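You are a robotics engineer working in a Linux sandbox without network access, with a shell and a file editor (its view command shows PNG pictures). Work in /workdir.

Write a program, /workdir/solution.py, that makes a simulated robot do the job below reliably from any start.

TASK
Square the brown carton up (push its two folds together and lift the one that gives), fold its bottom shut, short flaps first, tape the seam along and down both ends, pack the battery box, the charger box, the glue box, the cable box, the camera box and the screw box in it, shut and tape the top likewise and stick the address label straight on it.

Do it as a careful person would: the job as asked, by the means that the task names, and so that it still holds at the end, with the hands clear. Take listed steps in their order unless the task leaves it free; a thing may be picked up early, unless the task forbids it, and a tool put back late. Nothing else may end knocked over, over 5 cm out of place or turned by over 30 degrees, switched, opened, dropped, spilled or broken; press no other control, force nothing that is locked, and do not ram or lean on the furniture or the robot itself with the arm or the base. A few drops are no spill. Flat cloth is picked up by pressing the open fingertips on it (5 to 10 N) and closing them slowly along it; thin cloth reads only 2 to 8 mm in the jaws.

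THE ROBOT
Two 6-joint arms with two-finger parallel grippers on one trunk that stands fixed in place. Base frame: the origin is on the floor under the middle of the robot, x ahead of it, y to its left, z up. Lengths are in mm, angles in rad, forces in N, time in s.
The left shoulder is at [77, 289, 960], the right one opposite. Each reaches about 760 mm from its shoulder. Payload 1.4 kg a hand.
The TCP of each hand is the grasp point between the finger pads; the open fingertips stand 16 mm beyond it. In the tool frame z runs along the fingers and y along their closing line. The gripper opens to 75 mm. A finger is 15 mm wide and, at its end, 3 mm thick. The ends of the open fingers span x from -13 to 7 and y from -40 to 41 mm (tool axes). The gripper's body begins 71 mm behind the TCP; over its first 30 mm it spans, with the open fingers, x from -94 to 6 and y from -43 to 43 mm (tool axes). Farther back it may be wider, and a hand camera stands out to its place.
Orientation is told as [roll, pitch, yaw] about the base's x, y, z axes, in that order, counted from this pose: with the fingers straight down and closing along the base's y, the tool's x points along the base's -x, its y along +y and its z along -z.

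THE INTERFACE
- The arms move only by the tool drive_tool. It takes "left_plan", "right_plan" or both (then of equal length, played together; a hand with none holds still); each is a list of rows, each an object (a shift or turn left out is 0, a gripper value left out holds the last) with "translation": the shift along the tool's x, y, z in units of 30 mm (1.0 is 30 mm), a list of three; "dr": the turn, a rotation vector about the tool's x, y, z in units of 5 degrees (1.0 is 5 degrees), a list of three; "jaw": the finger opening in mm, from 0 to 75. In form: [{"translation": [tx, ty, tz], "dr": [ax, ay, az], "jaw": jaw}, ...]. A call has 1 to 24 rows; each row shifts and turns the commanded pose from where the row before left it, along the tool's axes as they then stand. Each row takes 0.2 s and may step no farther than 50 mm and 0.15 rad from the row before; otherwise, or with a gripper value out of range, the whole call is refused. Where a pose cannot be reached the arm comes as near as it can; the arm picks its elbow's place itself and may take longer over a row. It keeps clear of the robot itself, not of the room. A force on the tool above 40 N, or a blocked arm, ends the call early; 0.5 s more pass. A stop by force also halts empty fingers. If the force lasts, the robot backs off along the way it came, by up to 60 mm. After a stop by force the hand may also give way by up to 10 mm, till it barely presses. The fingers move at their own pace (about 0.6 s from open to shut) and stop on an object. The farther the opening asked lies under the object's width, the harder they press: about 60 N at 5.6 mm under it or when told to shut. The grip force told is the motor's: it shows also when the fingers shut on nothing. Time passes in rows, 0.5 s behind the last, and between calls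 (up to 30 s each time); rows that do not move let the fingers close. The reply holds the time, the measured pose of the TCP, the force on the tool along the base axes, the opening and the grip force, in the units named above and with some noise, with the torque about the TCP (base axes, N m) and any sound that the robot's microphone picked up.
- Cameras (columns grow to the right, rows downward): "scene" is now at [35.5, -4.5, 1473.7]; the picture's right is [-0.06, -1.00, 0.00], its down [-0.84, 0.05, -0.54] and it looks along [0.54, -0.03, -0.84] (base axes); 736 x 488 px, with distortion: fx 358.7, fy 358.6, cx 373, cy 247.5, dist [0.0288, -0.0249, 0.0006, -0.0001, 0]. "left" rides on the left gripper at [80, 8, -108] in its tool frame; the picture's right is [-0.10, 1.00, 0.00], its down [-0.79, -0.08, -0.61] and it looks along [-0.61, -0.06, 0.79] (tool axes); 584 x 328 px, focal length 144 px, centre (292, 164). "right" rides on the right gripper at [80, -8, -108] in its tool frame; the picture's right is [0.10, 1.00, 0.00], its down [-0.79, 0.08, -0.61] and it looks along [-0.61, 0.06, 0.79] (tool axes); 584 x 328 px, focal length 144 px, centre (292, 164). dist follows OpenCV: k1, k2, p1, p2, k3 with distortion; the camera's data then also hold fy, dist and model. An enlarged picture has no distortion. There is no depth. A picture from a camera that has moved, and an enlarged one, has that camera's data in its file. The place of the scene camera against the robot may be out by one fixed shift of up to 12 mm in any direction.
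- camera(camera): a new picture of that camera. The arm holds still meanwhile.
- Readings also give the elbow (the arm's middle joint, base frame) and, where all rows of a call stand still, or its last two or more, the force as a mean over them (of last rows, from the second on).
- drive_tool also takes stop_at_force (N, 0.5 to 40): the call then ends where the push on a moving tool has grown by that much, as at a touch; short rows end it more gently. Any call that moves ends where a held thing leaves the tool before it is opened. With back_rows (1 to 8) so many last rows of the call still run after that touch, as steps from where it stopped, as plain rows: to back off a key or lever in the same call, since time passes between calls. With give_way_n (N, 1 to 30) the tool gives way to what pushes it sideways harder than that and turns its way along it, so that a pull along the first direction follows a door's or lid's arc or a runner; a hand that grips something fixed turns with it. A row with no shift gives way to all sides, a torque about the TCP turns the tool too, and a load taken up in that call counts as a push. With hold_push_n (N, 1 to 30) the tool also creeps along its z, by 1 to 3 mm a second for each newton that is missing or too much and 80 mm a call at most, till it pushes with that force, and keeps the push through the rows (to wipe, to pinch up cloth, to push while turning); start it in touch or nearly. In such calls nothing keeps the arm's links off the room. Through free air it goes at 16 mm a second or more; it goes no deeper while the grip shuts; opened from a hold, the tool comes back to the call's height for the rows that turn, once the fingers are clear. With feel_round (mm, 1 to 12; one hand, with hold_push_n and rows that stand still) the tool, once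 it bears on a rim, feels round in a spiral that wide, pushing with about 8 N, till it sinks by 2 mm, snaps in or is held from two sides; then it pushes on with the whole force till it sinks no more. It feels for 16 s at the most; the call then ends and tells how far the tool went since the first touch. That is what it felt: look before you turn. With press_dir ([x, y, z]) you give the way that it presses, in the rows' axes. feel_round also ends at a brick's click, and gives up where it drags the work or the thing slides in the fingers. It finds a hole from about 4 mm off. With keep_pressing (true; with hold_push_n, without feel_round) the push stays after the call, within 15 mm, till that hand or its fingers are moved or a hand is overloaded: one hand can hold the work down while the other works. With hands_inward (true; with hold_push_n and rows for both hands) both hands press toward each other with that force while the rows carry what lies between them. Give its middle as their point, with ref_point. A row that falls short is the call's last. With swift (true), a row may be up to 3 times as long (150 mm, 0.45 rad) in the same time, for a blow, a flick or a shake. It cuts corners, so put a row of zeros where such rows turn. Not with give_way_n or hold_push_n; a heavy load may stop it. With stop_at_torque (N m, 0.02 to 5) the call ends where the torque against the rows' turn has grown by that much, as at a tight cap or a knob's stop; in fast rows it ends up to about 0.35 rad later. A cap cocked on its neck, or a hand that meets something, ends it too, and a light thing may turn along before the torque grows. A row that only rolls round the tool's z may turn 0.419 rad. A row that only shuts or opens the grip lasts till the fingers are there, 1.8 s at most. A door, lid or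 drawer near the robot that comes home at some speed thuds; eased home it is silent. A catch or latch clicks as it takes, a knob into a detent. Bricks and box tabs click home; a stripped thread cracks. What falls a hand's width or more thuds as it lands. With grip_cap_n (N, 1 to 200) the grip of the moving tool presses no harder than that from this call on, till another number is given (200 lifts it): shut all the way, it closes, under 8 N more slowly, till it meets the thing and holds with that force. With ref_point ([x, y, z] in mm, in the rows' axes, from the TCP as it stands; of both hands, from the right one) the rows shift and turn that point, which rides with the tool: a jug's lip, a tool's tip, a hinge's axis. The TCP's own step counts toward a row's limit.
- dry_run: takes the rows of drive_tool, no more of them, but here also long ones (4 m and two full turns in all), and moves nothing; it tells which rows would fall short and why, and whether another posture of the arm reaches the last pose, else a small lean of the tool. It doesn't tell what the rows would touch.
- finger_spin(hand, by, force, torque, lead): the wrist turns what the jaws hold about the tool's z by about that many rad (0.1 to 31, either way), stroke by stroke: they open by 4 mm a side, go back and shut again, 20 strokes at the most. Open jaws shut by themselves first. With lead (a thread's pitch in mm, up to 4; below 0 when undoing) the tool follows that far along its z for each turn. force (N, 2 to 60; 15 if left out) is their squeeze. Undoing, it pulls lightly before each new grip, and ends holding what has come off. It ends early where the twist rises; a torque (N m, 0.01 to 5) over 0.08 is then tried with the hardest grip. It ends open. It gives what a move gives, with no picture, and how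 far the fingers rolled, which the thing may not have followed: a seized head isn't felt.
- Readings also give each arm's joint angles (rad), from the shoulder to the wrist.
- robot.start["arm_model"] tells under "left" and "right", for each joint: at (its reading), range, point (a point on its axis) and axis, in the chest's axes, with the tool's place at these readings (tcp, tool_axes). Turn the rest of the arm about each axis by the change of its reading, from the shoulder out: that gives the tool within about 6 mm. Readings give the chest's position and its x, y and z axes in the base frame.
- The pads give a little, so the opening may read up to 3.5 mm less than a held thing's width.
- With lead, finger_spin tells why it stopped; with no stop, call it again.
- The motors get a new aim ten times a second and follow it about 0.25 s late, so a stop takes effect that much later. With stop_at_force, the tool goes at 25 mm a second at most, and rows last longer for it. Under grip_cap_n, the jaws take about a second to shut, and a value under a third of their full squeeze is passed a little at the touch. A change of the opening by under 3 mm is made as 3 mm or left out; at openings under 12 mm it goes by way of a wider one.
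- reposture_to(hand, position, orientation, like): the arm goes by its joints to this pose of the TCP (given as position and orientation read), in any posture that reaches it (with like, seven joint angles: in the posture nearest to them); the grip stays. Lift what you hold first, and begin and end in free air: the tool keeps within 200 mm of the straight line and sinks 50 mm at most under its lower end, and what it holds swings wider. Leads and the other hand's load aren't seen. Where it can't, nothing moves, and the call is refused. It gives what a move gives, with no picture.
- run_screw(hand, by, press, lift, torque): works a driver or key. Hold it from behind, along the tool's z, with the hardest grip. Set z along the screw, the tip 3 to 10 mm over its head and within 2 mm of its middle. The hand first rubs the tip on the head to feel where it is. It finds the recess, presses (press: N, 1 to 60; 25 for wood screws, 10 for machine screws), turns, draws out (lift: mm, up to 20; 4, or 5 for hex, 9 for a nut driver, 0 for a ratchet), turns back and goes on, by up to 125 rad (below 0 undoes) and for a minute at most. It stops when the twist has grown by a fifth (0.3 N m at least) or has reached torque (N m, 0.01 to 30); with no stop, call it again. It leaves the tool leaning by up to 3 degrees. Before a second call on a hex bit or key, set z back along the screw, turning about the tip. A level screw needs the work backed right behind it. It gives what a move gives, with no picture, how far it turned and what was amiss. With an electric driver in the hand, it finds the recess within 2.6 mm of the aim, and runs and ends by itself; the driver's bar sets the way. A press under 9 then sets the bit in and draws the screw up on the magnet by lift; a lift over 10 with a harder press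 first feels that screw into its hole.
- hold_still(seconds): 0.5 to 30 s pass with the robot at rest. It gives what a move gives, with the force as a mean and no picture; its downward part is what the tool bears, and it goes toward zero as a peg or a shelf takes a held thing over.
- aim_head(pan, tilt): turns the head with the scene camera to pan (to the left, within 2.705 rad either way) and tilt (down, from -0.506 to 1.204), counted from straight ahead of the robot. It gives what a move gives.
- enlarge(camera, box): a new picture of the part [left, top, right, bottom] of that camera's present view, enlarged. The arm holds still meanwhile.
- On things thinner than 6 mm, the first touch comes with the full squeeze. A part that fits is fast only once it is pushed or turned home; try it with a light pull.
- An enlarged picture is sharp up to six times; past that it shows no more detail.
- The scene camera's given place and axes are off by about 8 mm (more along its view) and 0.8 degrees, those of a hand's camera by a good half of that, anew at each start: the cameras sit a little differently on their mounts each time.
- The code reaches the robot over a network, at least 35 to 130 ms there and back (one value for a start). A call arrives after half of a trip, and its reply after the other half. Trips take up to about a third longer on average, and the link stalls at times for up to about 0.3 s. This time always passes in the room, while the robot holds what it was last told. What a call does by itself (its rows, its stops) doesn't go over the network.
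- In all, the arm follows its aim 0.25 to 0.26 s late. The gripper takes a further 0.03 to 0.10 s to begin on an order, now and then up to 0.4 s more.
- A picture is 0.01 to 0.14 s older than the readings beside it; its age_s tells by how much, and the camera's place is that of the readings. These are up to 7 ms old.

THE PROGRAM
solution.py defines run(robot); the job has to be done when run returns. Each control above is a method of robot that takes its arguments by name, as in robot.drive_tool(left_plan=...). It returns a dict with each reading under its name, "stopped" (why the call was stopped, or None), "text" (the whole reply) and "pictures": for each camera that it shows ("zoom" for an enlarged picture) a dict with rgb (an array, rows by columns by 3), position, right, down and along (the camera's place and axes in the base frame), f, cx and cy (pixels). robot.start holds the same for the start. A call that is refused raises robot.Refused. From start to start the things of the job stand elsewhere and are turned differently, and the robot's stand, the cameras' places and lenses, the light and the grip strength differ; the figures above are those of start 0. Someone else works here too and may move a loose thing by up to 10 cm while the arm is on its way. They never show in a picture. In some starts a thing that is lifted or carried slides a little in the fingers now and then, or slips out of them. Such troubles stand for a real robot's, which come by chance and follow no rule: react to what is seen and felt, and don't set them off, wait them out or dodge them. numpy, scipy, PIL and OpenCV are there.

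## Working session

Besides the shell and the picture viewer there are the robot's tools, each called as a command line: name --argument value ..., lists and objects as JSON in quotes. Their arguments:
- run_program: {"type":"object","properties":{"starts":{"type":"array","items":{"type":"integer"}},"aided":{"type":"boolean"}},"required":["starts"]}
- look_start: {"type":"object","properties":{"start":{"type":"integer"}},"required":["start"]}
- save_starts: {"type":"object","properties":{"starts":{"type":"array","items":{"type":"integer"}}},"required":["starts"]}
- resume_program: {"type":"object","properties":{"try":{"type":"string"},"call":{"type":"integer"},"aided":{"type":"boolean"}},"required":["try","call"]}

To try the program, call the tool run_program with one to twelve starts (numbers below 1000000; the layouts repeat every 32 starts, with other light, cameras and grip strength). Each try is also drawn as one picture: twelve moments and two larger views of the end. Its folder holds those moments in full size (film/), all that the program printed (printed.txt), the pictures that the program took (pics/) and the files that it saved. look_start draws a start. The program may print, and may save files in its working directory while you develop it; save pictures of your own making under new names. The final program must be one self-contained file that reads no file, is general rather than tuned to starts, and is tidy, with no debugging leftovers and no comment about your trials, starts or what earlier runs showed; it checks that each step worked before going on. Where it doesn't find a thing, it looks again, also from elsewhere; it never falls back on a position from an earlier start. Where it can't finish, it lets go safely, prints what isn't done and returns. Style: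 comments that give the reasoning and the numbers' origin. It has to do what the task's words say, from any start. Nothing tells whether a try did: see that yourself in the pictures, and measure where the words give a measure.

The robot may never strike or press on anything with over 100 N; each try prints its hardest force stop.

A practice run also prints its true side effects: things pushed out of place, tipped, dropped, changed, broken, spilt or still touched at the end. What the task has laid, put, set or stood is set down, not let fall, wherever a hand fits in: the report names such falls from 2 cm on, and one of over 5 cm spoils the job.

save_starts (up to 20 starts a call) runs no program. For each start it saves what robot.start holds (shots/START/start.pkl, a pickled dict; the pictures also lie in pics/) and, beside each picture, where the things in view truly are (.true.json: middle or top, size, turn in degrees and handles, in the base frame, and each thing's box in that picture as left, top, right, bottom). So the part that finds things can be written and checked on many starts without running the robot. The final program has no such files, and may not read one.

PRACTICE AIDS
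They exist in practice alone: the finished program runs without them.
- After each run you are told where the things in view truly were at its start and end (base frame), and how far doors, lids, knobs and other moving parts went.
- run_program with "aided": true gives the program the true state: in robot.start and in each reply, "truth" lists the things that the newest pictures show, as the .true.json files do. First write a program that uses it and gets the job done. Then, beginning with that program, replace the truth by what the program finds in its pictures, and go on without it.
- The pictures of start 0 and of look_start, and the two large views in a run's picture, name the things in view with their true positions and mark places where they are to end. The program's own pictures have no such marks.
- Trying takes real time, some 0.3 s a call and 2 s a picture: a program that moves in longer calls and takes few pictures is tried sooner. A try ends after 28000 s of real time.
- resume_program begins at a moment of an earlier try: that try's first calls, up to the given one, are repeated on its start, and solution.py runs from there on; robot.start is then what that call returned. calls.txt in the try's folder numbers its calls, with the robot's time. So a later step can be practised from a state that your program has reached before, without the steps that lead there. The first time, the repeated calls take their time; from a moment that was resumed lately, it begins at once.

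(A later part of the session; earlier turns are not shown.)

```bash
cd /workdir && sed -n 300,410p src/job.py; cat src/dbg.py; cat tmp/fl.sh tmp/tl.sh rs.sh
```

```text
        """Both fingertips squeeze the end walls and take the carton through the stops that way_from gives."""
        arms, way = self.arms, way_from(self.carton)
        leans, mark = self.plan.pokes(way, self.scene.blocks("carton"))
        if mark < -0.6:
            raise Failed("the hands cannot get at the carton's ends")

        def go(stop, off=0.0, squeeze=0.0, effort=lambda hand: 0, **options):
            arms.together(lambda hand: poke_pose(hand, stop, leans[hand], off),
                          lambda hand: turn(Z, stop[1]) @ Y * -SIDE[hand] * squeeze + effort(hand), **options)

        def share(last, stop, hand):
            """Each hand bears half the weight in the air, and half the friction, a third of that, on the table."""
            half = (CARTON_WEIGHT + BOX_WEIGHT * len(self.packed)) / 2
            if way[1][0][2] > way[0][0][2] + 1:
                return half * Z * (stop is not way[-1])
            return half / 3 * unit(poke_pose(hand, stop, leans[hand])[0] - poke_pose(hand, last, leans[hand])[0])

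        for hand in HANDS:
            self.scene.go(hand, poke_pose(hand, way[0], leans[hand], 40), jaw=0)
        if not self.scene.locate("carton", [self.scene.look(hand) for hand in HANDS], (8, 8, 3, 3), play=15):
            self.confirm_carton()
        way = way_from(self.carton)
        go(way[0], 17)
        arms.settle(*HANDS, within=2, tries=2)
        go(way[0], 2, step=5)
        go(way[0], squeeze=squeeze_for(way), rows=4)
        if abs(np.linalg.norm(arms.spot("left") - arms.spot("right")) - 2 * (HALF_LONG + CARD)) > 15:
            raise Failed("the fingertips are not on the end walls")
        for last, stop in zip(way, way[1:]):
            go(stop, squeeze=squeeze_for(way), effort=functools.partial(share, last, stop), step=10, swing=3)
        go(way[-1], rows=4)
        go(way[-1], 40, step=8)

    def move_to(self, place):
        for _ in range(3):
            if distance(self.carton, place) < 14:
                return
            self.carry(lambda start: moving_way(start, place, self.tipped))
            self.expect(slice(3), place)
            self.check_carton()
        raise Failed("the carton does not go where it should")

    def tip_till(self, tipped):
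        """The open tube is taken only once, straight from where it was squared up: each squeeze may shear it."""
        self.check_carton()
        for _ in range(5):
            if self.tipped == tipped:
                return
            if self.tipped > 0:
                self.move_to(self.plan.tipping)
            elif self.carton[WALLS] < 75:
                self.square_up()
            before = self.carton
            self.carry(lambda start: tipping_way(start, self.plan.tipping, self.tipped))
            self.expect([0, 1, 2, TIPPED], (*self.plan.tipping, self.tipped + 1))
            self.check_carton(before)
        raise Failed("the carton does not tip over")

    # ---- flaps

    def fold(self, pose_of, normal_of, angles, force, most):
        """Both fingertips follow their flaps. Each pushes the harder the more its flap lags, and also along the flap
        against any slipping: nearer the crease it would shove the whole carton."""
        arms, forces = self.arms, both(lambda hand: vec(force, 0.5))
        for angle in angles[1:]:
            axes = both(lambda hand: np.array([normal_of(hand, angle), normal_of(hand, angle - 90)]))
            for _ in range(3):
                arms.together(lambda hand: pose_of(hand, angle), lambda hand: forces[hand] @ axes[hand], step=9, rows=2)
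                lags = both(lambda hand: axes[hand] @ arms.lag(hand))
                forces = both(lambda hand: np.clip(forces[hand] + 0.2 * lags[hand], (1, -1.5), (most, 3.5)))
                if np.max(list(lags.values())) < 7:
                    break
            if np.max(list(lags.values())) > 25:
                raise Failed("a flap does not give")

    def come_to_flaps(self, pose_of, normal_of, angle):
        for hand in HANDS:
            self.scene.go(hand, shifted(pose_of(hand, angle, 18), 35 * Z), jaw=0)
        self.confirm_carton()
        self.arms.together(lambda hand: pose_of(hand, angle, 18), step=12)
        self.arms.settle(*HANDS, within=2.5, tries=2)
        self.arms.together(lambda hand: pose_of(hand, angle), lambda hand: 2 * normal_of(hand, angle), step=6)

    def fold_short_flaps(self):
        """They stay shut only after they have been bent far in and held there."""
        arms, place, top, entries = self.arms, self.carton[:3], TOP[self.tipped], self.flaps(short=True)

        def pose_of(hand, angle, off=3.0):
            return short_flap_pose(hand, place, top, angle, off)

        def normal_of(hand, angle):
            return turn(Z, place[2]) @ vec(0, -SIDE[hand] * cos(angle), -sin(angle))

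        first = min(0, *self.carton[entries])
        self.come_to_flaps(pose_of, normal_of, first)
        self.fold(pose_of, normal_of, (first, 20, 40, 60, 80, 100, 120, 140, 155), 3, 4)
        arms.hold(4)
        arms.follow(both(lambda hand: [pose_of(hand, angle) for angle in (130, 100, 70, 50)]), push=both(lambda hand: 0 * Z), step=10)
        arms.together(lambda hand: shifted(arms.goal(hand), 75 * Z - 30 * normal_of(hand, 0)), step=20)
        self.expect(entries, 88)
        self.check_carton()
        if min(self.carton[entries]) < 70:
            raise Failed("a short flap springs back too far")
        self.expect(entries, 90)

    def crease_long_flaps(self):
        """Held shut for a while, they spring back to about 53 degrees: near enough for one hand to shut both."""
        arms, place, top, entries = self.arms, self.carton[:3], TOP[self.tipped], self.flaps(short=False)

        def pose_of(hand, angle, off=3.0):
            return long_flap_pose(hand, place, top, angle, off)


# ======== development logging (never part of the final file)
import copy, pickle, time, traceback
np.set_printoptions(precision=1, suppress=True, linewidth=250)
LOGF = open('log.txt', 'w'); REC = {'views': {}, 'fits': [], 'states': []}; TRUTH = {}; NOW = {'n': 0, 't': 0, 'depth': 0}
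def log(*a):
    print(f"[{NOW['n']:3d} {NOW['t']:4.0f}]" + ' ' * NOW['depth'], *a, file=LOGF, flush=True)
class Spy:
    def __init__(s, robot): s._r = robot; s.start = robot.start; s.Refused = robot.Refused
    def __getattr__(s, name):
        f = getattr(s._r, name)
        def g(**k):
            r = f(**k); NOW['n'] += 1; NOW['t'] = r.get('t', NOW['t'])
            for t in r.get('truth', []): TRUTH[t['name'].replace('brown carton ', '')] = dict(t, n=NOW['n'])
            return r
        return g
def true_of(name):
    if name == 'carton':
        s = ''
        if 'inside' in TRUTH: s += f"inside {TRUTH['inside'].get('top')} {TRUTH['inside'].get('yaw')} "
        for k, t in TRUTH.items():
            if 'now' in t and t['n'] == NOW['n'] and k != 'back wall': s += ''.join(w[0] for w in k.replace(' flap', '').split()) + f"={t['now']:.0f} "
        return s
    t = TRUTH.get({'gun': 'red tape gun', 'slip': 'red tape gun', 'label': 'address label'}.get(name, name + ' box'))
    return t and f"{t.get('centre')} {t.get('yaw')} tilt {t.get('tilt')} @{t['n']}"
_look = Scene.look
def look(self, camera, box=None):
    v = _look(self, camera, box); v.n = NOW['n']
    REC['views'][v.n] = {k: x for k, x in vars(v).items() if k not in ('rgb', 'light', 'tint', 'matches')}; REC['grey'] = self.grey
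    return v
Scene.look = look
_fit = fit
def fit(world, views, names, free, plays):
    before = copy.deepcopy(world); t0 = time.process_time(); share = _fit(world, views, names, free, plays)
    REC['fits'].append((NOW['n'], before, [v.n for v in views], names, free, plays, share, copy.deepcopy(world)))
    if len(names) == 1: log(f'FIT {names[0]} {share:.2f}', [v.n for v in views], world[names[0]], '| true', true_of(names[0]))
    else: log(f'FIT {share:.2f} cpu {time.process_time() - t0:.1f}', {k: world[k] for k in free if k in ERRORS})
    return share
WATCH = []
def true_roller(arms):
    g = TRUTH['red tape gun']; p, R = arms.pose('right'); c = np.array(g['centre']); d = unit(c - g['handles'][0]); z = -R[:, 2]; z = unit(z - d * (z @ d))
    gx = from_rotvec(-z * math.atan2(18, 93.5)) @ d
    return c + 141.5 * gx - 50.5 * np.cross(z, gx), gx
def watch_carton(arms): return '| ' + true_of('carton')
def watch_roller(arms):
    t = TRUTH['inside']; K = turn(Z, wrap(t['yaw'], 180) + 90); p, gx = true_roller(arms); g = K.T @ gx
    return f"| roller {np.round(K.T @ (p - t['top'])).astype(int)} g{math.degrees(math.atan2(g[1], -g[2])):.0f} skew{math.degrees(g[0]):.0f} in {t['top']} {t['yaw']}"
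def force_of(arms, h):
    a = arms.arm[h]; q = read_joints(arms.reply, h); c = joints_for(h, *a.sent)
    if c is None: return np.zeros(3)
    w = 1 / (stiction(q) * STIFFNESS); tau = (c - q - a.bend(q, 0 * Z)) * STIFFNESS
    return np.linalg.lstsq(a.lever(q, a.point) * w[:, None], tau * w, rcond=None)[0]
def lead_of(arms, h, sent):
    q = joints_for(h, *sent); d = apart(sent, read_pose(arms.reply, h))[0]
    j = 0 if q is None else np.abs(q - read_joints(arms.reply, h)).max()
    return f' LEAD{d:.0f}/{j:.2f}' if (d > 78 or j > 0.19) and np.any(arms.arm[h].push) else ''
_send = Arms.send
def send(self, commands, jaw, options):
    try: _send(self, commands, jaw, options)
    finally:
        r = self.reply
        log(f'm{len(commands) - 1}', *(f"{h[0]}:{np.round(self.spot(h)).astype(int)} lag{np.round(self.lag(h)).astype(int)} P{np.round(self.arm[h].push).astype(int)} w{self.width(h):.0f}{lead_of(self, h, commands[-1][h])}" for h in commands[0]),
            r['stopped'] or '', *(v for k, v in r.items() if 'sound' in k or 'heard' in k or 'reach' in k), *(w(self) for w in WATCH))
Arms.send = send
def traced(name, f):
    def g(self, *a, **k):
        log('>', name, *(x for x in a if isinstance(x, (str, int)) or (isinstance(x, np.ndarray) and x.size < 5))); NOW['depth'] += 1
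        try: return f(self, *a, **k)
        except Exception as e:
            log('EXC', name, repr(e)); raise
        finally: NOW['depth'] -= 1
    return g
for _n in ('look_round make_room take put park slide_flat hold_ledge square_once carry draw_in fold_short_flaps crease_long_flaps see_gun_in_hand shut_long_flaps lay_tape tape pack '
           'take_label stick_label return_gun back_off').split():
    if hasattr(Job, _n): setattr(Job, _n, traced(_n, getattr(Job, _n)))
STOP_AFTER = None
_attempt = Job.attempt
def attempt(self, name, step):
    log('=====', name)
    REC['states'].append((NOW['n'], name, pickle.dumps((self.world, {h: vars(a) for h, a in self.arms.arm.items()}, self.scene.on_table, self.scene.feeder, self.scene.grey,
                                                        self.held, self.packed, self.gun_home, self.plan and {k: v for k, v in vars(self.plan).items() if k != 'scene'}))))
    try: ok = _attempt(self, name, step)
    except Exception:
        log(traceback.format_exc()); print(traceback.format_exc()[-700:]); ok = False
    if name == 'look round' and ok:
        REC['world'] = copy.deepcopy(self.world); p = self.plan
        log('PLAN', p.tipping, p.taping, p.packing, p.squaring, 'table', self.world['table'].ravel(), 'board', self.world['board'])
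        for k in ('carton', 'gun', 'label', *BOXES): log(k, self.world[k][:3], true_of(k))
    pickle.dump(REC, open('rec.pkl', 'wb'))
    return ok and name != STOP_AFTER
Job.attempt = attempt
OLDS = None
_steps = Job.steps
def steps(self):
    s = _steps(self)
    if not OLDS: return s
    OLD = min(OLDS, key=lambda o: abs(o[0] - self.robot.start['t']))
    import base64
    world, arm, self.scene.on_table, self.scene.feeder, self.scene.grey, self.held, self.packed, self.gun_home, plan = pickle.loads(base64.b64decode(OLD[2]))
    self.world.update(world); self.plan = Plan.__new__(Plan); vars(self.plan).update(plan, scene=self.scene)
    for h in HANDS:
        vars(self.arms.arm[h]).update(arm[h]); log(h, 'off', apart(self.arms.pose(h), self.arms.goal(h)))
    self.scene.aim(*HEAD[0])
    return s[[name for name, _ in s].index(OLD[1]):]
Job.steps = steps
_run = run
def run(robot):
    _run(Spy(robot))
grep 'inside' /workdir/runs/$1*/log.txt | grep -v FIT | sed -E 's/ w0//g; s/  +/ /g; s/\[ /[/g; s/(lb|rb|lw|rw|lt|rt)=[-0-9]+ //g; s/\.0//g' | cut -c1-170
#!/bin/bash
# tl.sh RUN from to : compact roller lines
grep 'roller\|TAPE\|EXC' /workdir/runs/$1*/log.txt | sed -E 's/ lag\[[^]]*\]//g; s/ [lr]:\[[^]]*\]//g; s/ w[0-9]+//g; s/ P\[[^]]*\]//g; s/  +/ /g; s/\| roller//' | cut -c1-170 | sed -n "$2"
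#!/bin/bash
# rs.sh "RUN RUN.." "step name" [files]: build for resume_program at the start of that step of these runs (prints the call numbers)
cd /workdir; t=$1; s=$2; shift; shift
python3 - "$t" "$s" <<'P'
import pickle,base64,sys,glob
out=[]
for r in sys.argv[1].split():
  for d in sorted(glob.glob(f'/workdir/runs/{r}*')):
    found=[x for x in pickle.load(open(d+'/rec.pkl','rb'))['states'] if x[1]==sys.argv[2]]
    if not found: continue
    n,name,st=found[0]
    t=[float(l[1:l.index(']')].split()[1]) for l in open(d+'/log.txt') if '===== '+name in l][0]
    out.append((t,name,base64.b64encode(st)));print(d,'call',n,'t',t)
open('/workdir/tmp/old.py','w').write(f'OLDS={out!r}\n')
P
./mk.sh src/dbg.py tmp/old.py "$@"
```

```bash
cd /workdir && for s in 16 17 18 20; do echo "#### $s"; grep -n 'EXC\|=====\|TAPE' runs/094_start$s/log.txt | cut -c1-200 | tail -n 32; done
```

```text
#### 16
1:[  0    0] ===== look round
48:[ 47   81] ===== make room
131:[116  177] ===== square the carton up
212:[174  300] ===== turn its bottom up
234:[195  339] ===== fold the bottom flaps
285:[243  435] ===== tape the bottom
379:[334  597]  TAPE True [18. 18. 18. 17. 16. 14. 11.  9.  7. 12. 12. 15. 16.]
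380:[334  597] ===== stand it upright
460:[400  708] ===== pack the battery box
482:[420  739] ===== pack the charger box
510:[446  782] ===== pack the glue box
534:[468  820] ===== pack the cable box
569:[500  868]   EXC take Failed('the fingers did not close on the cable')
570:[500  868]  EXC pack Failed('the fingers did not close on the cable')
608:[532  916] ===== pack the camera box
632:[554  955] ===== pack the screw box
655:[575  989] ===== fold the top flaps
708:[625 1092] ===== tape the top
804:[718 1255]  TAPE False [18. 18. 17. 16. 14. 12.  9.  6.  4. 12. 12. 18. 16.]
805:[718 1255]  EXC tape Failed('the tape does not run along the seam and down both ends')
884:[793 1386]  TAPE False [19. 18. 17. 15. 14. 12.  9.  7.  3. 12. 12. 17. 17.]
885:[793 1386]  EXC tape Failed('the tape does not run along the seam and down both ends')
960:[864 1514]  TAPE False [19. 17. 17. 15. 13. 11.  9.  6.  4. 12. 12. 17. 17.]
961:[864 1514]  EXC tape Failed('the tape does not run along the seam and down both ends')
1039:[938 1645]  TAPE False [18. 17. 17. 15. 14. 11.  9.  7.  4. 12. 11. 16. 17.]
1040:[938 1645]  EXC tape Failed('the tape does not run along the seam and down both ends')
1120:[1014 1778]  TAPE False [18. 18. 17. 15. 14. 11.  9.  6.  3. 12. 12. 17. 18.]
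1121:[1014 1778]  EXC tape Failed('the tape does not run along the seam and down both ends')
1224:[1110 1933]  TAPE False [18. 18. 17. 15. 14. 11.  9.  6.  3. 12. 11. 17. 16.]
1225:[1110 1933]  EXC tape Failed('the tape does not run along the seam and down both ends')
1230:[1113 1936] ===== put the tape gun back
1251:[1130 1956] ===== clear the hands
#### 17
1:[  0    0] ===== look round
47:[ 42   78] ===== make room
126:[107  167] ===== square the carton up
189:[148  254] ===== turn its bottom up
230:[175  297] ===== fold the bottom flaps
282:[224  394] ===== tape the bottom
378:[317  554]  TAPE True [19. 19. 18. 17. 16. 16. 15. 14. 13. 16. 18. 17. 15.]
379:[317  554] ===== stand it upright
452:[383  662] ===== pack the battery box
477:[406  694] ===== pack the charger box
504:[431  733] ===== pack the glue box
527:[452  768] ===== pack the cable box
550:[473  803] ===== pack the camera box
575:[496  843] ===== pack the screw box
600:[519  879] ===== fold the top flaps
656:[572  983] ===== tape the top
752:[665 1141]  TAPE True [19. 18. 18. 15. 16. 16. 14. 10. 11. 14. 16. 13. 17.]
753:[665 1141] ===== stick the label on
802:[711 1212]  EXC stick_label Failed('the label is not on the carton')
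814:[727 1221]   EXC take_label Failed('the label is not in sight')
815:[727 1221]  EXC stick_label Failed('the label is not in sight')
827:[743 1230]   EXC take_label Failed('the label is not in sight')
828:[743 1230]  EXC stick_label Failed('the label is not in sight')
840:[759 1239]   EXC take_label Failed('the label is not in sight')
841:[759 1239]  EXC stick_label Failed('the label is not in sight')
853:[775 1248]   EXC take_label Failed('the label is not in sight')
854:[775 1248]  EXC stick_label Failed('the label is not in sight')
866:[791 1258]   EXC take_label Failed('the label is not in sight')
867:[791 1258]  EXC stick_label Failed('the label is not in sight')
872:[794 1260] ===== put the tape gun back
893:[811 1279] ===== clear the hands
#### 18
1:[  0    0] ===== look round
47:[ 42   79] ===== make room
184:[156  259] ===== square the carton up
240:[209  390] ===== turn its bottom up
281:[236  432] ===== fold the bottom flaps
330:[282  531] ===== tape the bottom
464:[379  706]  TAPE True [18. 17. 17. 17. 16. 15. 15. 14. 12. 15. 16. 19. 18.]
465:[379  706] ===== stand it upright
548:[449  820] ===== pack the battery box
565:[463  842]  EXC pack Failed('the carton is not where it was')
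622:[515  930] ===== pack the charger box
648:[539  972] ===== pack the glue box
670:[559 1008] ===== pack the cable box
695:[582 1046] ===== pack the camera box
723:[608 1090] ===== pack the screw box
748:[631 1130] ===== fold the top flaps
798:[678 1233] ===== tape the top
894:[771 1402]  TAPE True [19. 18. 17. 16. 16. 15. 14. 12. 11. 14. 14. 19. 20.]
895:[771 1402] ===== stick the label on
970:[837 1509]  EXC stick_label Failed('the label is not on the carton')
982:[853 1519]   EXC take_label Failed('the label is not in sight')
983:[853 1519]  EXC stick_label Failed('the label is not in sight')
995:[869 1530]   EXC take_label Failed('the label is not in sight')
996:[869 1530]  EXC stick_label Failed('the label is not in sight')
1008:[885 1540]   EXC take_label Failed('the label is not in sight')
1009:[885 1540]  EXC stick_label Failed('the label is not in sight')
1021:[901 1551]   EXC take_label Failed('the label is not in sight')
1022:[901 1551]  EXC stick_label Failed('the label is not in sight')
1035:[918 1562]   EXC take_label Failed('the label is not in sight')
1036:[918 1562]  EXC stick_label Failed('the label is not in sight')
1041:[921 1565] ===== put the tape gun back
1063:[939 1586] ===== clear the hands
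#### 20
294:[249  471]   EXC hold_ledge Failed("a move was cut short (row 15 (row 15: the arm would meet the robot's body; short by 3.0 mm and 0.0 rad))")
295:[249  471]  EXC square_once Failed("a move was cut short (row 15 (row 15: the arm would meet the robot's body; short by 3.0 mm and 0.0 rad))")
365:[296  570] ===== turn its bottom up
405:[322  612] ===== fold the bottom flaps
456:[370  708] ===== tape the bottom
574:[482  896]  TAPE True [18. 18. 18. 18. 17. 17. 16. 16. 15. 16. 16. 15. 15.]
575:[482  896] ===== stand it upright
640:[546 1002] ===== pack the battery box
663:[567 1039] ===== pack the charger box
687:[589 1075] ===== pack the glue box
710:[610 1112] ===== pack the cable box
737:[635 1150] ===== pack the camera box
763:[659 1188] ===== pack the screw box
789:[683 1226] ===== fold the top flaps
845:[736 1331] ===== tape the top
943:[831 1493]  TAPE True [18. 17. 17. 17. 16. 16. 15. 15. 15. 16. 16. 14. 14.]
944:[831 1493] ===== stick the label on
964:[850 1526]    EXC carry Failed("a move was cut short (row 5 (row 5: the arm would meet the robot's body; short by 8.0 mm and 0.0 rad))")
965:[850 1526]   EXC take_label Failed("a move was cut short (row 5 (row 5: the arm would meet the robot's body; short by 8.0 mm and 0.0 rad))")
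966:[850 1526]  EXC stick_label Failed("a move was cut short (row 5 (row 5: the arm would meet the robot's body; short by 8.0 mm and 0.0 rad))")
986:[860 1542]   EXC take_label Failed('the carton is not in sight as it should be')
987:[860 1542]  EXC stick_label Failed('the carton is not in sight as it should be')
1004:[867 1547]   EXC take_label Failed('the carton is not in sight as it should be')
1005:[867 1547]  EXC stick_label Failed('the carton is not in sight as it should be')
1022:[874 1551]   EXC take_label Failed('the carton is not in sight as it should be')
1023:[874 1551]  EXC stick_label Failed('the carton is not in sight as it should be')
1040:[881 1556]   EXC take_label Failed('the carton is not in sight as it should be')
1041:[881 1556]  EXC stick_label Failed('the carton is not in sight as it should be')
1058:[888 1560]   EXC take_label Failed('the carton is not in sight as it should be')
1059:[888 1560]  EXC stick_label Failed('the carton is not in sight as it should be')
1064:[891 1563] ===== put the tape gun back
1082:[905 1581] ===== clear the hands
```

```bash
cd /workdir && sed -n 753,803p runs/094_start17/log.txt | cut -c1-220; cat tmp/rf.py; cat tmp/tile.py; ls runs/094_start17/pics | tail -n 70 | head -40
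```

```text
[665 1141] ===== stick the label on
[665 1141] > stick_label
[665 1141]  > take_label
[666 1141]   FIT carton 0.87 [666] [441.2 -96.   44.8  88.9  90.   90.   90.   90.   90.   90.   90.   90.    3. ] | true inside [397.0, -47.0, 748.0] -90.0 
[667 1141]   FIT label 1.00 [667] [694.3 167.7 -20.1 815. ] | true [699.0, 165.0, 815.0] -111.0 tilt 0 @667
[668 1147]   m24 l:[605 230 823] lag[  0 -29   2] P[0 0 0] w26 
[669 1148]   m1 l:[604 200 823] lag[1 1 2] P[0 0 0] w26 
[670 1148]   m2 l:[624 193 814] lag[0 0 1] P[0 0 0] w26 
[671 1150]   m5 l:[652 181 814] lag[0 2 1] P[0 0 0] w26 
[672 1151]   m1 l:[652 185 813] lag[ 0 -2  2] P[0 0 0] w26 
[673 1152]   m1 l:[652 181 814] lag[0 2 1] P[0 0 0] w26 
[674 1152]   m1 l:[655 182 825] lag[ -3   1 -10] P[0 0 0] w0 
[675 1158]   m24 l:[569 213 939] lag[-11   4  26] P[0 0 0] w0 
[676 1159]   m4 l:[557 216 961] lag[1 1 4] P[0 0 0] w0 
[677 1163]  m18 l:[ 402 -117  951] lag[ 2 -1  6] P[0 0 0] w0 
[678 1164]  m1 l:[ 404 -119  933] lag[0 1 1] P[0 0 0] w0 
[679 1165]  m1 l:[ 402 -118  931] lag[1 0 3] P[0 0 0] w0 
[680 1166]  m1 l:[ 405 -116  930] lag[-1 -2  4] P[0 0 0] w0 
[681 1166]  m1 l:[ 403 -120  935] lag[ 0  2 -1] P[0 0 0] w0 
[682 1167]  m1 l:[ 404 -119  937] lag[-1  1 -3] P[0 0 0] w0 
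[683 1171]  m17 l:[382 -95 851] lag[0 0 0] P[0 0 0] w0 
[684 1175]  m15 r:[ 442 -154  887] lag[-1 -2 -1] P[0 0 0] w0 
[685 1176]  m2 r:[ 441 -153  859] lag[ 0 -2  0] P[0 0 0] w0 
[686 1177]  m3 r:[ 438 -157  840] lag[3 1 6] P[ 0  0 -4] w0 
[687 1178]  m1 l:[383 -97 852] lag[-1  1 -1] P[0 0 0] w14 
[688 1180]  m9 l:[351 -66 854] lag[0 1 0] P[0 0 0] w14 
[689 1181]  m2 r:[ 441 -154  857] lag[ 0 -1  1] P[0 0 0] w0 
[690 1182]  m3 l:[320 -36 899] lag[-1  2 -3] P[0 0 0] w14 
[691 1188]  m24 l:[274 521 937] lag[-123   22   47] P[0 0 0] w0 
[692 1190]  m6 l:[151 540 984] lag[0 2 0] P[0 0 0] w0 
[693 1191]  m3 r:[ 412 -124  857] lag[-1 -1  1] P[0 0 0] w0 
[694 1192]  m3 r:[ 410 -130  840] lag[2 4 6] P[ 0  0 -4] w0 
[695 1193]  m2 r:[ 413 -126  856] lag[-1  0  3] P[0 0 0] w0 
[696 1194]  m4 r:[397 -79 857] lag[ 0 -2  2] P[0 0 0] w0 
[697 1195]  m3 r:[394 -85 840] lag[4 4 6] P[ 0  0 -4] w0 
[698 1196]  m2 r:[398 -81 856] lag[0 1 3] P[0 0 0] w0 
[699 1197]  m3 r:[ 366 -111  858] lag[0 0 1] P[0 0 0] w0 
[700 1198]  m3 r:[ 361 -114  841] lag[5 3 6] P[ 0  0 -4] w0 
[701 1200]  m2 r:[ 366 -111  858] lag[ 0 -1  0] P[0 0 0] w0 
[702 1201]  m6 r:[ 426 -170  858] lag[ 0 -1  1] P[0 0 0] w0 
[703 1202]  m3 r:[ 422 -173  840] lag[3 2 6] P[ 0  0 -4] w0 
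[704 1203]  m2 r:[ 426 -170  858] lag[ 0 -1  1] P[0 0 0] w0 
[705 1205]  m3 r:[ 457 -137  859] lag[ 0 -3  0] P[0 0 0] w0 
[706 1206]  m3 r:[ 453 -141  840] lag[3 1 6] P[ 0  0 -4] w0 
[707 1207]  m2 r:[ 455 -139  855] lag[ 2 -1  4] P[0 0 0] w0 
[708 1208]  m2 r:[ 457 -139  895] lag[ 0 -1  3] P[0 0 0] w0 
[709 1212]  m16 r:[ 153 -541  986] lag[-1 -2 -2] P[0 0 0] w0 
[710 1212]  FIT carton 0.87 [710] [441.2 -95.9  44.8  88.9  90.   90.   90.   90.   90.   90.   90.   90.    3. ] | true inside [397.0, -47.0, 748.0] -90.0 
[711 1212]  FIT label 0.25 [711] [ 405.5 -131.4  -45.4  846.5] | true [701.0, 163.0, 815.0] -113.0 tilt 0 @711
[711 1212]  EXC stick_label Failed('the label is not on the carton')
[711 1212] > back_off
"""rf.py RUN:CALL ... : redo the recorded fits at those calls with the present code, and draw them"""
exec(open('/workdir/tmp/v2.py').read())
import glob
def rec(run):
    d=glob.glob(f'/workdir/runs/{run}*')[0];return d,pickle.load(open(d+'/rec.pkl','rb'))
def view_of(d,R,n):
    v=View.__new__(View);vars(v).update(R['views'][n]);f=sorted((x for x in glob.glob(f'{d}/pics/*.png') if '/000_' not in x),key=lambda x:int(x.split('/')[-1].split('_')[0]))[list(R['views']).index(n)]
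    v.rgb=cv2.imread(f)[:,:,::-1].astype(np.float32);v.balance(R['grey'][v.name]);return v
def drawfit(v,names,w,s=1):
    im=cv2.resize(v.rgb[:,:,::-1].astype(np.uint8),None,fx=s,fy=s,interpolation=cv2.INTER_CUBIC)
    for n in names:
        if n=='fingers' and v.name=='scene': continue
        sh=v.shape(n,w)
        for p in v.outline(sh,w)[1]:
            if np.isfinite(p).all() and abs(p).max()<5000: cv2.circle(im,(int(p[0]*s),int(p[1]*s)),1,(255,0,255),-1)
        for p in v.edges(sh,w,4)[2]: cv2.circle(im,(int(p[0]*s),int(p[1]*s)),1,(0,255,0),-1)
    return im
def tile(ims,cols=2,W=760):
    ims=[cv2.resize(im,(W,int(im.shape[0]*W/im.shape[1])),interpolation=cv2.INTER_AREA) for im in ims];ims+=[ims[0]*0]*(-len(ims)%cols);rows=[]
    for i in range(0,len(ims),cols):
        H=max(im.shape[0] for im in ims[i:i+cols]);rows.append(np.hstack([np.pad(im,((0,H-im.shape[0]),(0,0),(0,0))) for im in ims[i:i+cols]]))
    cv2.imwrite('/workdir/tmp/t.png',np.vstack(rows))
if __name__=='__main__':
    ims=[]
    for a in sys.argv[1:]:
        run,n=a.split(':');d,R=rec(run)
        _,w,vs,names,free,plays,share,after=[f for f in R['fits'] if f[0]==int(n)][0]
        V=[view_of(d,R,k) for k in vs];sh=fit(w,V,names,free,plays);print(a,names,'%.2f was %.2f'%(sh,share),[w[k] for k in free])
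        ims+=[drawfit(v,names,w,2) for v in V]
    tile(ims,2 if len(ims)<5 else 3,760 if len(ims)<5 else 560)
#!/usr/bin/env python3
import sys,cv2,numpy as np,os
# tile.py cols width files...
cols=int(sys.argv[1]);w=int(sys.argv[2]);ims=[]
for f in sys.argv[3:]:
    im=cv2.imread(f);im=cv2.resize(im,(w,int(w*im.shape[0]/im.shape[1])),interpolation=cv2.INTER_AREA)
    cv2.putText(im,os.path.basename(f)[:-4],(4,16),0,0.55,(0,255,255),2);ims.append(im)
rows=[]
for i in range(0,len(ims),cols):
    r=ims[i:i+cols];H=max(a.shape[0] for a in r)
    row=np.zeros((H,w*cols,3),np.uint8)
    for j,a in enumerate(r): row[:a.shape[0],j*w:(j+1)*w]=a
    rows.append(row)
cv2.imwrite('/workdir/tmp/t.png',np.vstack(rows))
789_zoom.json
789_zoom.png
791_scene.json
791_scene.png
792_zoom.json
792_zoom.png
794_scene.json
794_scene.png
795_zoom.json
795_zoom.png
797_scene.json
797_scene.png
801_zoom.json
801_zoom.png
802_zoom.json
802_zoom.png
804_scene.json
804_scene.png
805_zoom.json
805_zoom.png
807_scene.json
807_scene.png
808_zoom.json
808_zoom.png
810_scene.json
810_scene.png
811_zoom.json
811_zoom.png
813_scene.json
813_scene.png
817_zoom.json
817_zoom.png
818_zoom.json
818_zoom.png
820_scene.json
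820_scene.png
821_zoom.json
821_zoom.png
823_scene.json
823_scene.png
```

```bash
cd /workdir && grep -n -A14 '> take_label' runs/094_start{2,21,22,23,18}/log.txt runs/085_start{8,9,12}/log.txt | grep 'FIT label\|w26\|w0' | cut -c1-150 | sed 's/runs\///; s/log.txt-[0-9]*-//' | awk 'NR<90' | grep -v 'm24\|m4 \|m18' | head -80; grep -n 'LABEL' src/*.py | head; python3 tmp/rf.py 094_start17:667 094_start17:711 094_start18:837
```

```text
094_start2/[686 1228]   FIT label 1.00 [686] [749.1 216.8  -2.3 815. ] | true [755.0, 221.0, 815.0] -92.0 tilt 0 @686
094_start2/[688 1235]   m2 l:[673 217 817] lag[ 1  3 -2] P[0 0 0] w26 
094_start2/[689 1236]   m1 l:[675 221 815] lag[-1 -1  0] P[0 0 0] w26 
094_start2/[690 1237]   m1 l:[673 220 814] lag[1 0 1] P[0 0 0] w26 
094_start2/[691 1238]   m1 l:[673 220 813] lag[1 0 2] P[0 0 0] w26 
094_start2/[692 1238]   m1 l:[674 221 815] lag[ 0 -2  0] P[0 0 0] w26 
094_start2/[693 1240]   m5 l:[706 221 817] lag[-2 -2 -2] P[0 0 0] w26 
094_start2/[694 1241]   m1 l:[704 218 815] lag[0 1 0] P[0 0 0] w26 
094_start2/[698 1253]  m19 l:[ 386 -128  951] lag[2 2 6] P[0 0 0] w0 
094_start21/[687 1242]   FIT label 1.00 [687] [573.7  55.7   1.9 815. ] | true [578.0, 50.0, 815.0] -88.0 tilt 0 @687
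094_start21/[688 1248]    m20 l:[300  13 809] lag[ 1 -2  1] P[0 0 0] w0 
094_start21/[689 1252]    m19 r:[ 514 -235  807] lag[1 0 3] P[0 0 0] w0 
094_start21/[692 1254]    m1 l:[316  -4 810] lag[ 0 -3  0] P[0 0 0] w0 r:[ 502 -217  805] lag[0 1 5] P[0 0 0] w0 
094_start21/[693 1255]    m1 l:[316  -9 810] lag[0 2 0] P[0 0 0] w0 r:[ 504 -215  813] lag[-1 -1 -3] P[0 0 0] w0 
094_start21/[694 1256]    m1 r:[ 498 -218  809] lag[4 2 2] P[0 0 0] w0 
094_start21/[695 1257]    m3 l:[326 -19 811] lag[0 1 0] P[0 0 0] w0 r:[ 494 -208  811] lag[-2  3 -1] P[0 0 0] w0 
094_start21/[697 1259]    m2 l:[319 -31 814] lag[-3  3 -4] P[ 5 -7  0] w0 r:[ 482 -212  811] lag[ 0  3 -1] P[-6  5  0] w0 
094_start21/[698 1260]    m2 l:[309 -39 814] lag[-4  3 -4] P[ 5 -6  0] w0 r:[ 473 -220  811] lag[ 1  4 -1] P[-6  5  0] w0 
094_start21/[699 1261]    m2 l:[297 -47 814] lag[-2  2 -4] P[ 5 -6  0] w0 r:[ 465 -224  812] lag[ 1  3 -1] P[-6  5  0] w0 
094_start22/[661 1159]   FIT label 1.00 [661] [620.9 193.2  -0.4 815. ] | true [615.0, 200.0, 815.0] -90.0 tilt 0 @661
094_start22/[663 1166]   m2 l:[546 190 813] lag[0 3 2] P[0 0 0] w26 
094_start22/[664 1167]   m1 l:[546 193 812] lag[0 1 3] P[0 0 0] w26 
094_start22/[665 1168]   m1 l:[544 194 810] lag[2 0 5] P[0 0 0] w26 
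094_start22/[666 1168]   m1 l:[543 195 813] lag[ 3 -1  2] P[0 0 0] w26 
094_start22/[667 1169]   m1 l:[549 188 821] lag[-3  6 -6] P[0 0 0] w26 
094_start22/[668 1170]   m5 l:[576 192 817] lag[-1  2 -2] P[0 0 0] w26 
094_start22/[669 1171]   m1 l:[577 194 815] lag[-1  0  0] P[0 0 0] w26 
094_start22/[670 1172]   m1 l:[583 192 826] lag[ -7   1 -11] P[0 0 0] w0 
094_start22/[673 1183]  m16 l:[ 394 -126  951] lag[0 1 6] P[0 0 0] w0 
094_start23/[714 1252]   FIT label 1.00 [714] [649.5  87.    3.7 815. ] | true [646.0, 76.0, 815.0] -87.0 tilt 0 @714
094_start23/[715 1257]   m22 l:[553  83 824] lag[ 2 -2  1] P[0 0 0] w26 
094_start23/[716 1258]   m2 l:[575  84 816] lag[ 0 -2 -1] P[0 0 0] w26 
094_start23/[717 1259]   m1 l:[575  82 816] lag[ 0  0 -1] P[0 0 0] w26 
094_start23/[718 1260]   m5 l:[606  84 817] lag[-1  0 -2] P[0 0 0] w26 
094_start23/[719 1261]   m1 l:[606  83 816] lag[-1  1 -1] P[0 0 0] w26 
094_start23/[720 1262]   m1 l:[603  85 813] lag[2 0 2] P[0 0 0] w26 
094_start23/[721 1263]   m1 l:[610  82 827] lag[ -5   2 -12] P[0 0 0] w0 
094_start23/[724 1273]  m12 l:[ 397 -124  954] lag[ 2 -1  2] P[0 0 0] w0 
094_start23/[725 1274]  m1 l:[ 395 -123  933] lag[ 3 -3  1] P[0 0 0] w0 
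094_start23/[726 1274]  m1 l:[ 396 -122  927] lag[ 2 -4  7] P[0 0 0] w0 
094_start18/[776 1403]   FIT label 1.00 [776] [584.8  25.5   0.6 815. ] | true [581.0, 20.0, 815.0] -90.0 tilt 0 @776
094_start18/[777 1411]    m22 l:[314 -26 810] lag[ 0 -2  0] P[0 0 0] w0 
094_start18/[778 1416]    m21 r:[ 555 -255  810] lag[-6  0  0] P[0 0 0] w0 
094_start18/[842 1512]   FIT label 0.25 [842] [ 347.4 -217.7  -44.6  846.5] | true [585.0, 14.0, 815.0] -96.0 tilt 0 @842
094_start18/[845 1513]   FIT label 0.48 [845] [565.   19.   -6.3 846.5] | true [585.0, 14.0, 815.0] -96.0 tilt 0 @845
094_start18/[848 1515]   FIT label 0.48 [848] [564.9  16.6  -6.3 846.5] | true [585.0, 14.0, 815.0] -96.0 tilt 0 @848
094_start18/[851 1518]   FIT label 0.48 [851] [560.3  19.6  -6.3 846.5] | true [585.0, 14.0, 815.0] -96.0 tilt 0 @851
094_start18/[854 1521]  m3 l:[162 549 981] lag[-3 -1  1] P[0 0 0] w0 r:[ 170 -545  985] lag[-6  1  0] P[0 0 0] w0 
094_start18/[855 1522]  m1 l:[162 550 981] lag[-3 -2  1] P[0 0 0] w0 
094_start18/[856 1522]  m1 r:[ 170 -544  986] lag[-5  1 -1] P[0 0 0] w0 
094_start18/[858 1522]   FIT label 0.48 [858] [565.   18.9  -6.4 846.5] | true [585.0, 14.0, 815.0] -96.0 tilt 0 @858
094_start18/[861 1524]   FIT label 0.48 [861] [565.   18.9  -6.3 846.5] | true [585.0, 14.0, 815.0] -96.0 tilt 0 @861
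094_start18/[864 1526]   FIT label 0.48 [864] [564.9  16.6  -6.3 846.5] | true [585.0, 14.0, 815.0] -96.0 tilt 0 @864
094_start18/[867 1528]   FIT label 0.48 [867] [560.3  19.5  -6.3 846.5] | true [585.0, 14.0, 815.0] -96.0 tilt 0 @867
094_start18/[870 1531]  m3 l:[165 551 980] lag[-3 -1  1] P[0 0 0] w0 r:[ 177 -545  986] lag[-7  1 -1] P[0 0 0] w0 
094_start18/[871 1532]  m1 l:[165 551 980] lag[-3 -1  1] P[0 0 0] w0 
094_start18/[872 1533]  m1 r:[ 177 -545  986] lag[-7  1 -1] P[0 0 0] w0 
094_start18/[874 1533]   FIT label 0.48 [874] [565.   18.9  -6.4 846.5] | true [585.0, 14.0, 815.0] -96.0 tilt 0 @874
094_start18/[877 1534]   FIT label 0.48 [877] [565.   18.9  -6.3 846.5] | true [585.0, 14.0, 815.0] -96.0 tilt 0 @877
094_start18/[880 1536]   FIT label 0.48 [880] [564.9  16.6  -6.3 846.5] | true [585.0, 14.0, 815.0] -96.0 tilt 0 @880
094_start18/[883 1539]   FIT label 0.48 [883] [560.4  19.6  -6.2 846.5] | true [585.0, 14.0, 815.0] -96.0 tilt 0 @883
094_start18/[886 1542]  m3 l:[169 553 978] lag[-4 -3  1] P[0 0 0] w0 r:[ 184 -546  987] lag[-7  1 -1] P[0 0 0] w0 
094_start18/[887 1543]  m1 l:[169 553 978] lag[-4 -3  1] P[0 0 0] w0 
094_start18/[888 1544]  m1 r:[ 184 -546  986] lag[-7  1  0] P[0 0 0] w0 
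094_start18/[890 1544]   FIT label 0.48 [890] [565.   18.9  -6.4 846.5] | true [585.0, 14.0, 815.0] -96.0 tilt 0 @890
094_start18/[893 1545]   FIT label 0.48 [893] [565.   19.   -6.3 846.5] | true [585.0, 14.0, 815.0] -96.0 tilt 0 @893
094_start18/[896 1547]   FIT label 0.48 [896] [565.   16.7  -6.2 846.5] | true [585.0, 14.0, 815.0] -96.0 tilt 0 @896
094_start18/[899 1549]   FIT label 0.48 [899] [560.4  19.5  -6.2 846.5] | true [585.0, 14.0, 815.0] -96.0 tilt 0 @899
094_start18/[902 1552]  m3 l:[172 554 976] lag[-4 -1  2] P[0 0 0] w0 r:[ 191 -548  987] lag[-7  1  0] P[0 0 0] w0 
094_start18/[903 1553]  m1 l:[172 554 976] lag[-4 -1  2] P[0 0 0] w0 
094_start18/[904 1554]  m1 r:[ 191 -548  987] lag[-7  1  0] P[0 0 0] w0 
094_start18/[905 1555]   m1 r:[ 159 -543  984] lag[-8  1  0] P[0 0 0] w0 
094_start18/[907 1555]   FIT label 0.48 [907] [565.   19.   -6.4 846.5] | true [585.0, 14.0, 815.0] -96.0 tilt 0 @907
094_start18/[910 1556]   FIT label 0.48 [910] [565.   19.   -6.3 846.5] | true [585.0, 14.0, 815.0] -96.0 tilt 0 @910
094_start18/[913 1558]   FIT label 0.48 [913] [565.   16.7  -6.3 846.5] | true [585.0, 14.0, 815.0] -96.0 tilt 0 @913
094_start18/[916 1560]   FIT label 0.48 [916] [560.4  19.5  -6.2 846.5] | true [585.0, 14.0, 815.0] -96.0 tilt 0 @916
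094_start18/[919 1563]  m3 l:[176 556 975] lag[-4 -2  2] P[0 0 0] w0 r:[ 166 -544  984] lag[-7  1  0] P[0 0 0] w0 
094_start18/[920 1564]  m1 l:[176 557 975] lag[-4 -3  2] P[0 0 0] w0 
094_start18/[921 1565]  m1 r:[ 166 -544  984] lag[-7  1  0] P[0 0 0] w0 
085_start8/[678 1234]   FIT label 0.94 [678] [655.1 167.    7.7 815. ] | true [653.0, 166.0, 815.0] -82.0 tilt 0 @678
src/job.py:585:        scene.go("left", label_pose(place, -95, LABEL_HEIGHT + 10, *grasp), jaw=26)
src/job.py:586:        arms.line("left", label_pose(place, -75, LABEL_HEIGHT, *grasp), step=12)
src/job.py:588:        arms.line("left", label_pose(place, LABEL_GRIP, LABEL_HEIGHT, *grasp), step=6)
src/job.py:592:        arms.follow({"left": [label_pose(place, LABEL_GRIP - back, LABEL_HEIGHT + up, *grasp) for back, up in ((10, 8), (30, 25), (60, 60), (100, 150))]}, step=7)
src/plan.py:136:            *(self.scene.room("left", label_pose(label, along, LABEL_HEIGHT, *grasp), [carton], jaw=26) for along in (-95, LABEL_GRIP)),
src/scene.py:25:                          label=vec(0, 0, 0, LABEL_HEIGHT), carton=vec(0, 0, 0, 2, *[0] * 9))
src/things.py:19:LABEL, LABEL_HEIGHT, LABEL_GRIP = (114.0, 76.0), 815.0, -45.0
src/things.py:55:    half = vec(*LABEL, 0) / 2
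094_start17:667 ['label'] 1.00 was 1.00 [array([694.3, 167.7, -20.1, 815. ])]
094_start17:711 ['label'] 0.25 was 0.25 [array([ 405.5, -131.4,  -45.4,  846.5])]
094_start18:837 ['label'] 0.25 was 0.25 [array([ 347.4, -217.7,  -44.6,  846.5])]
```

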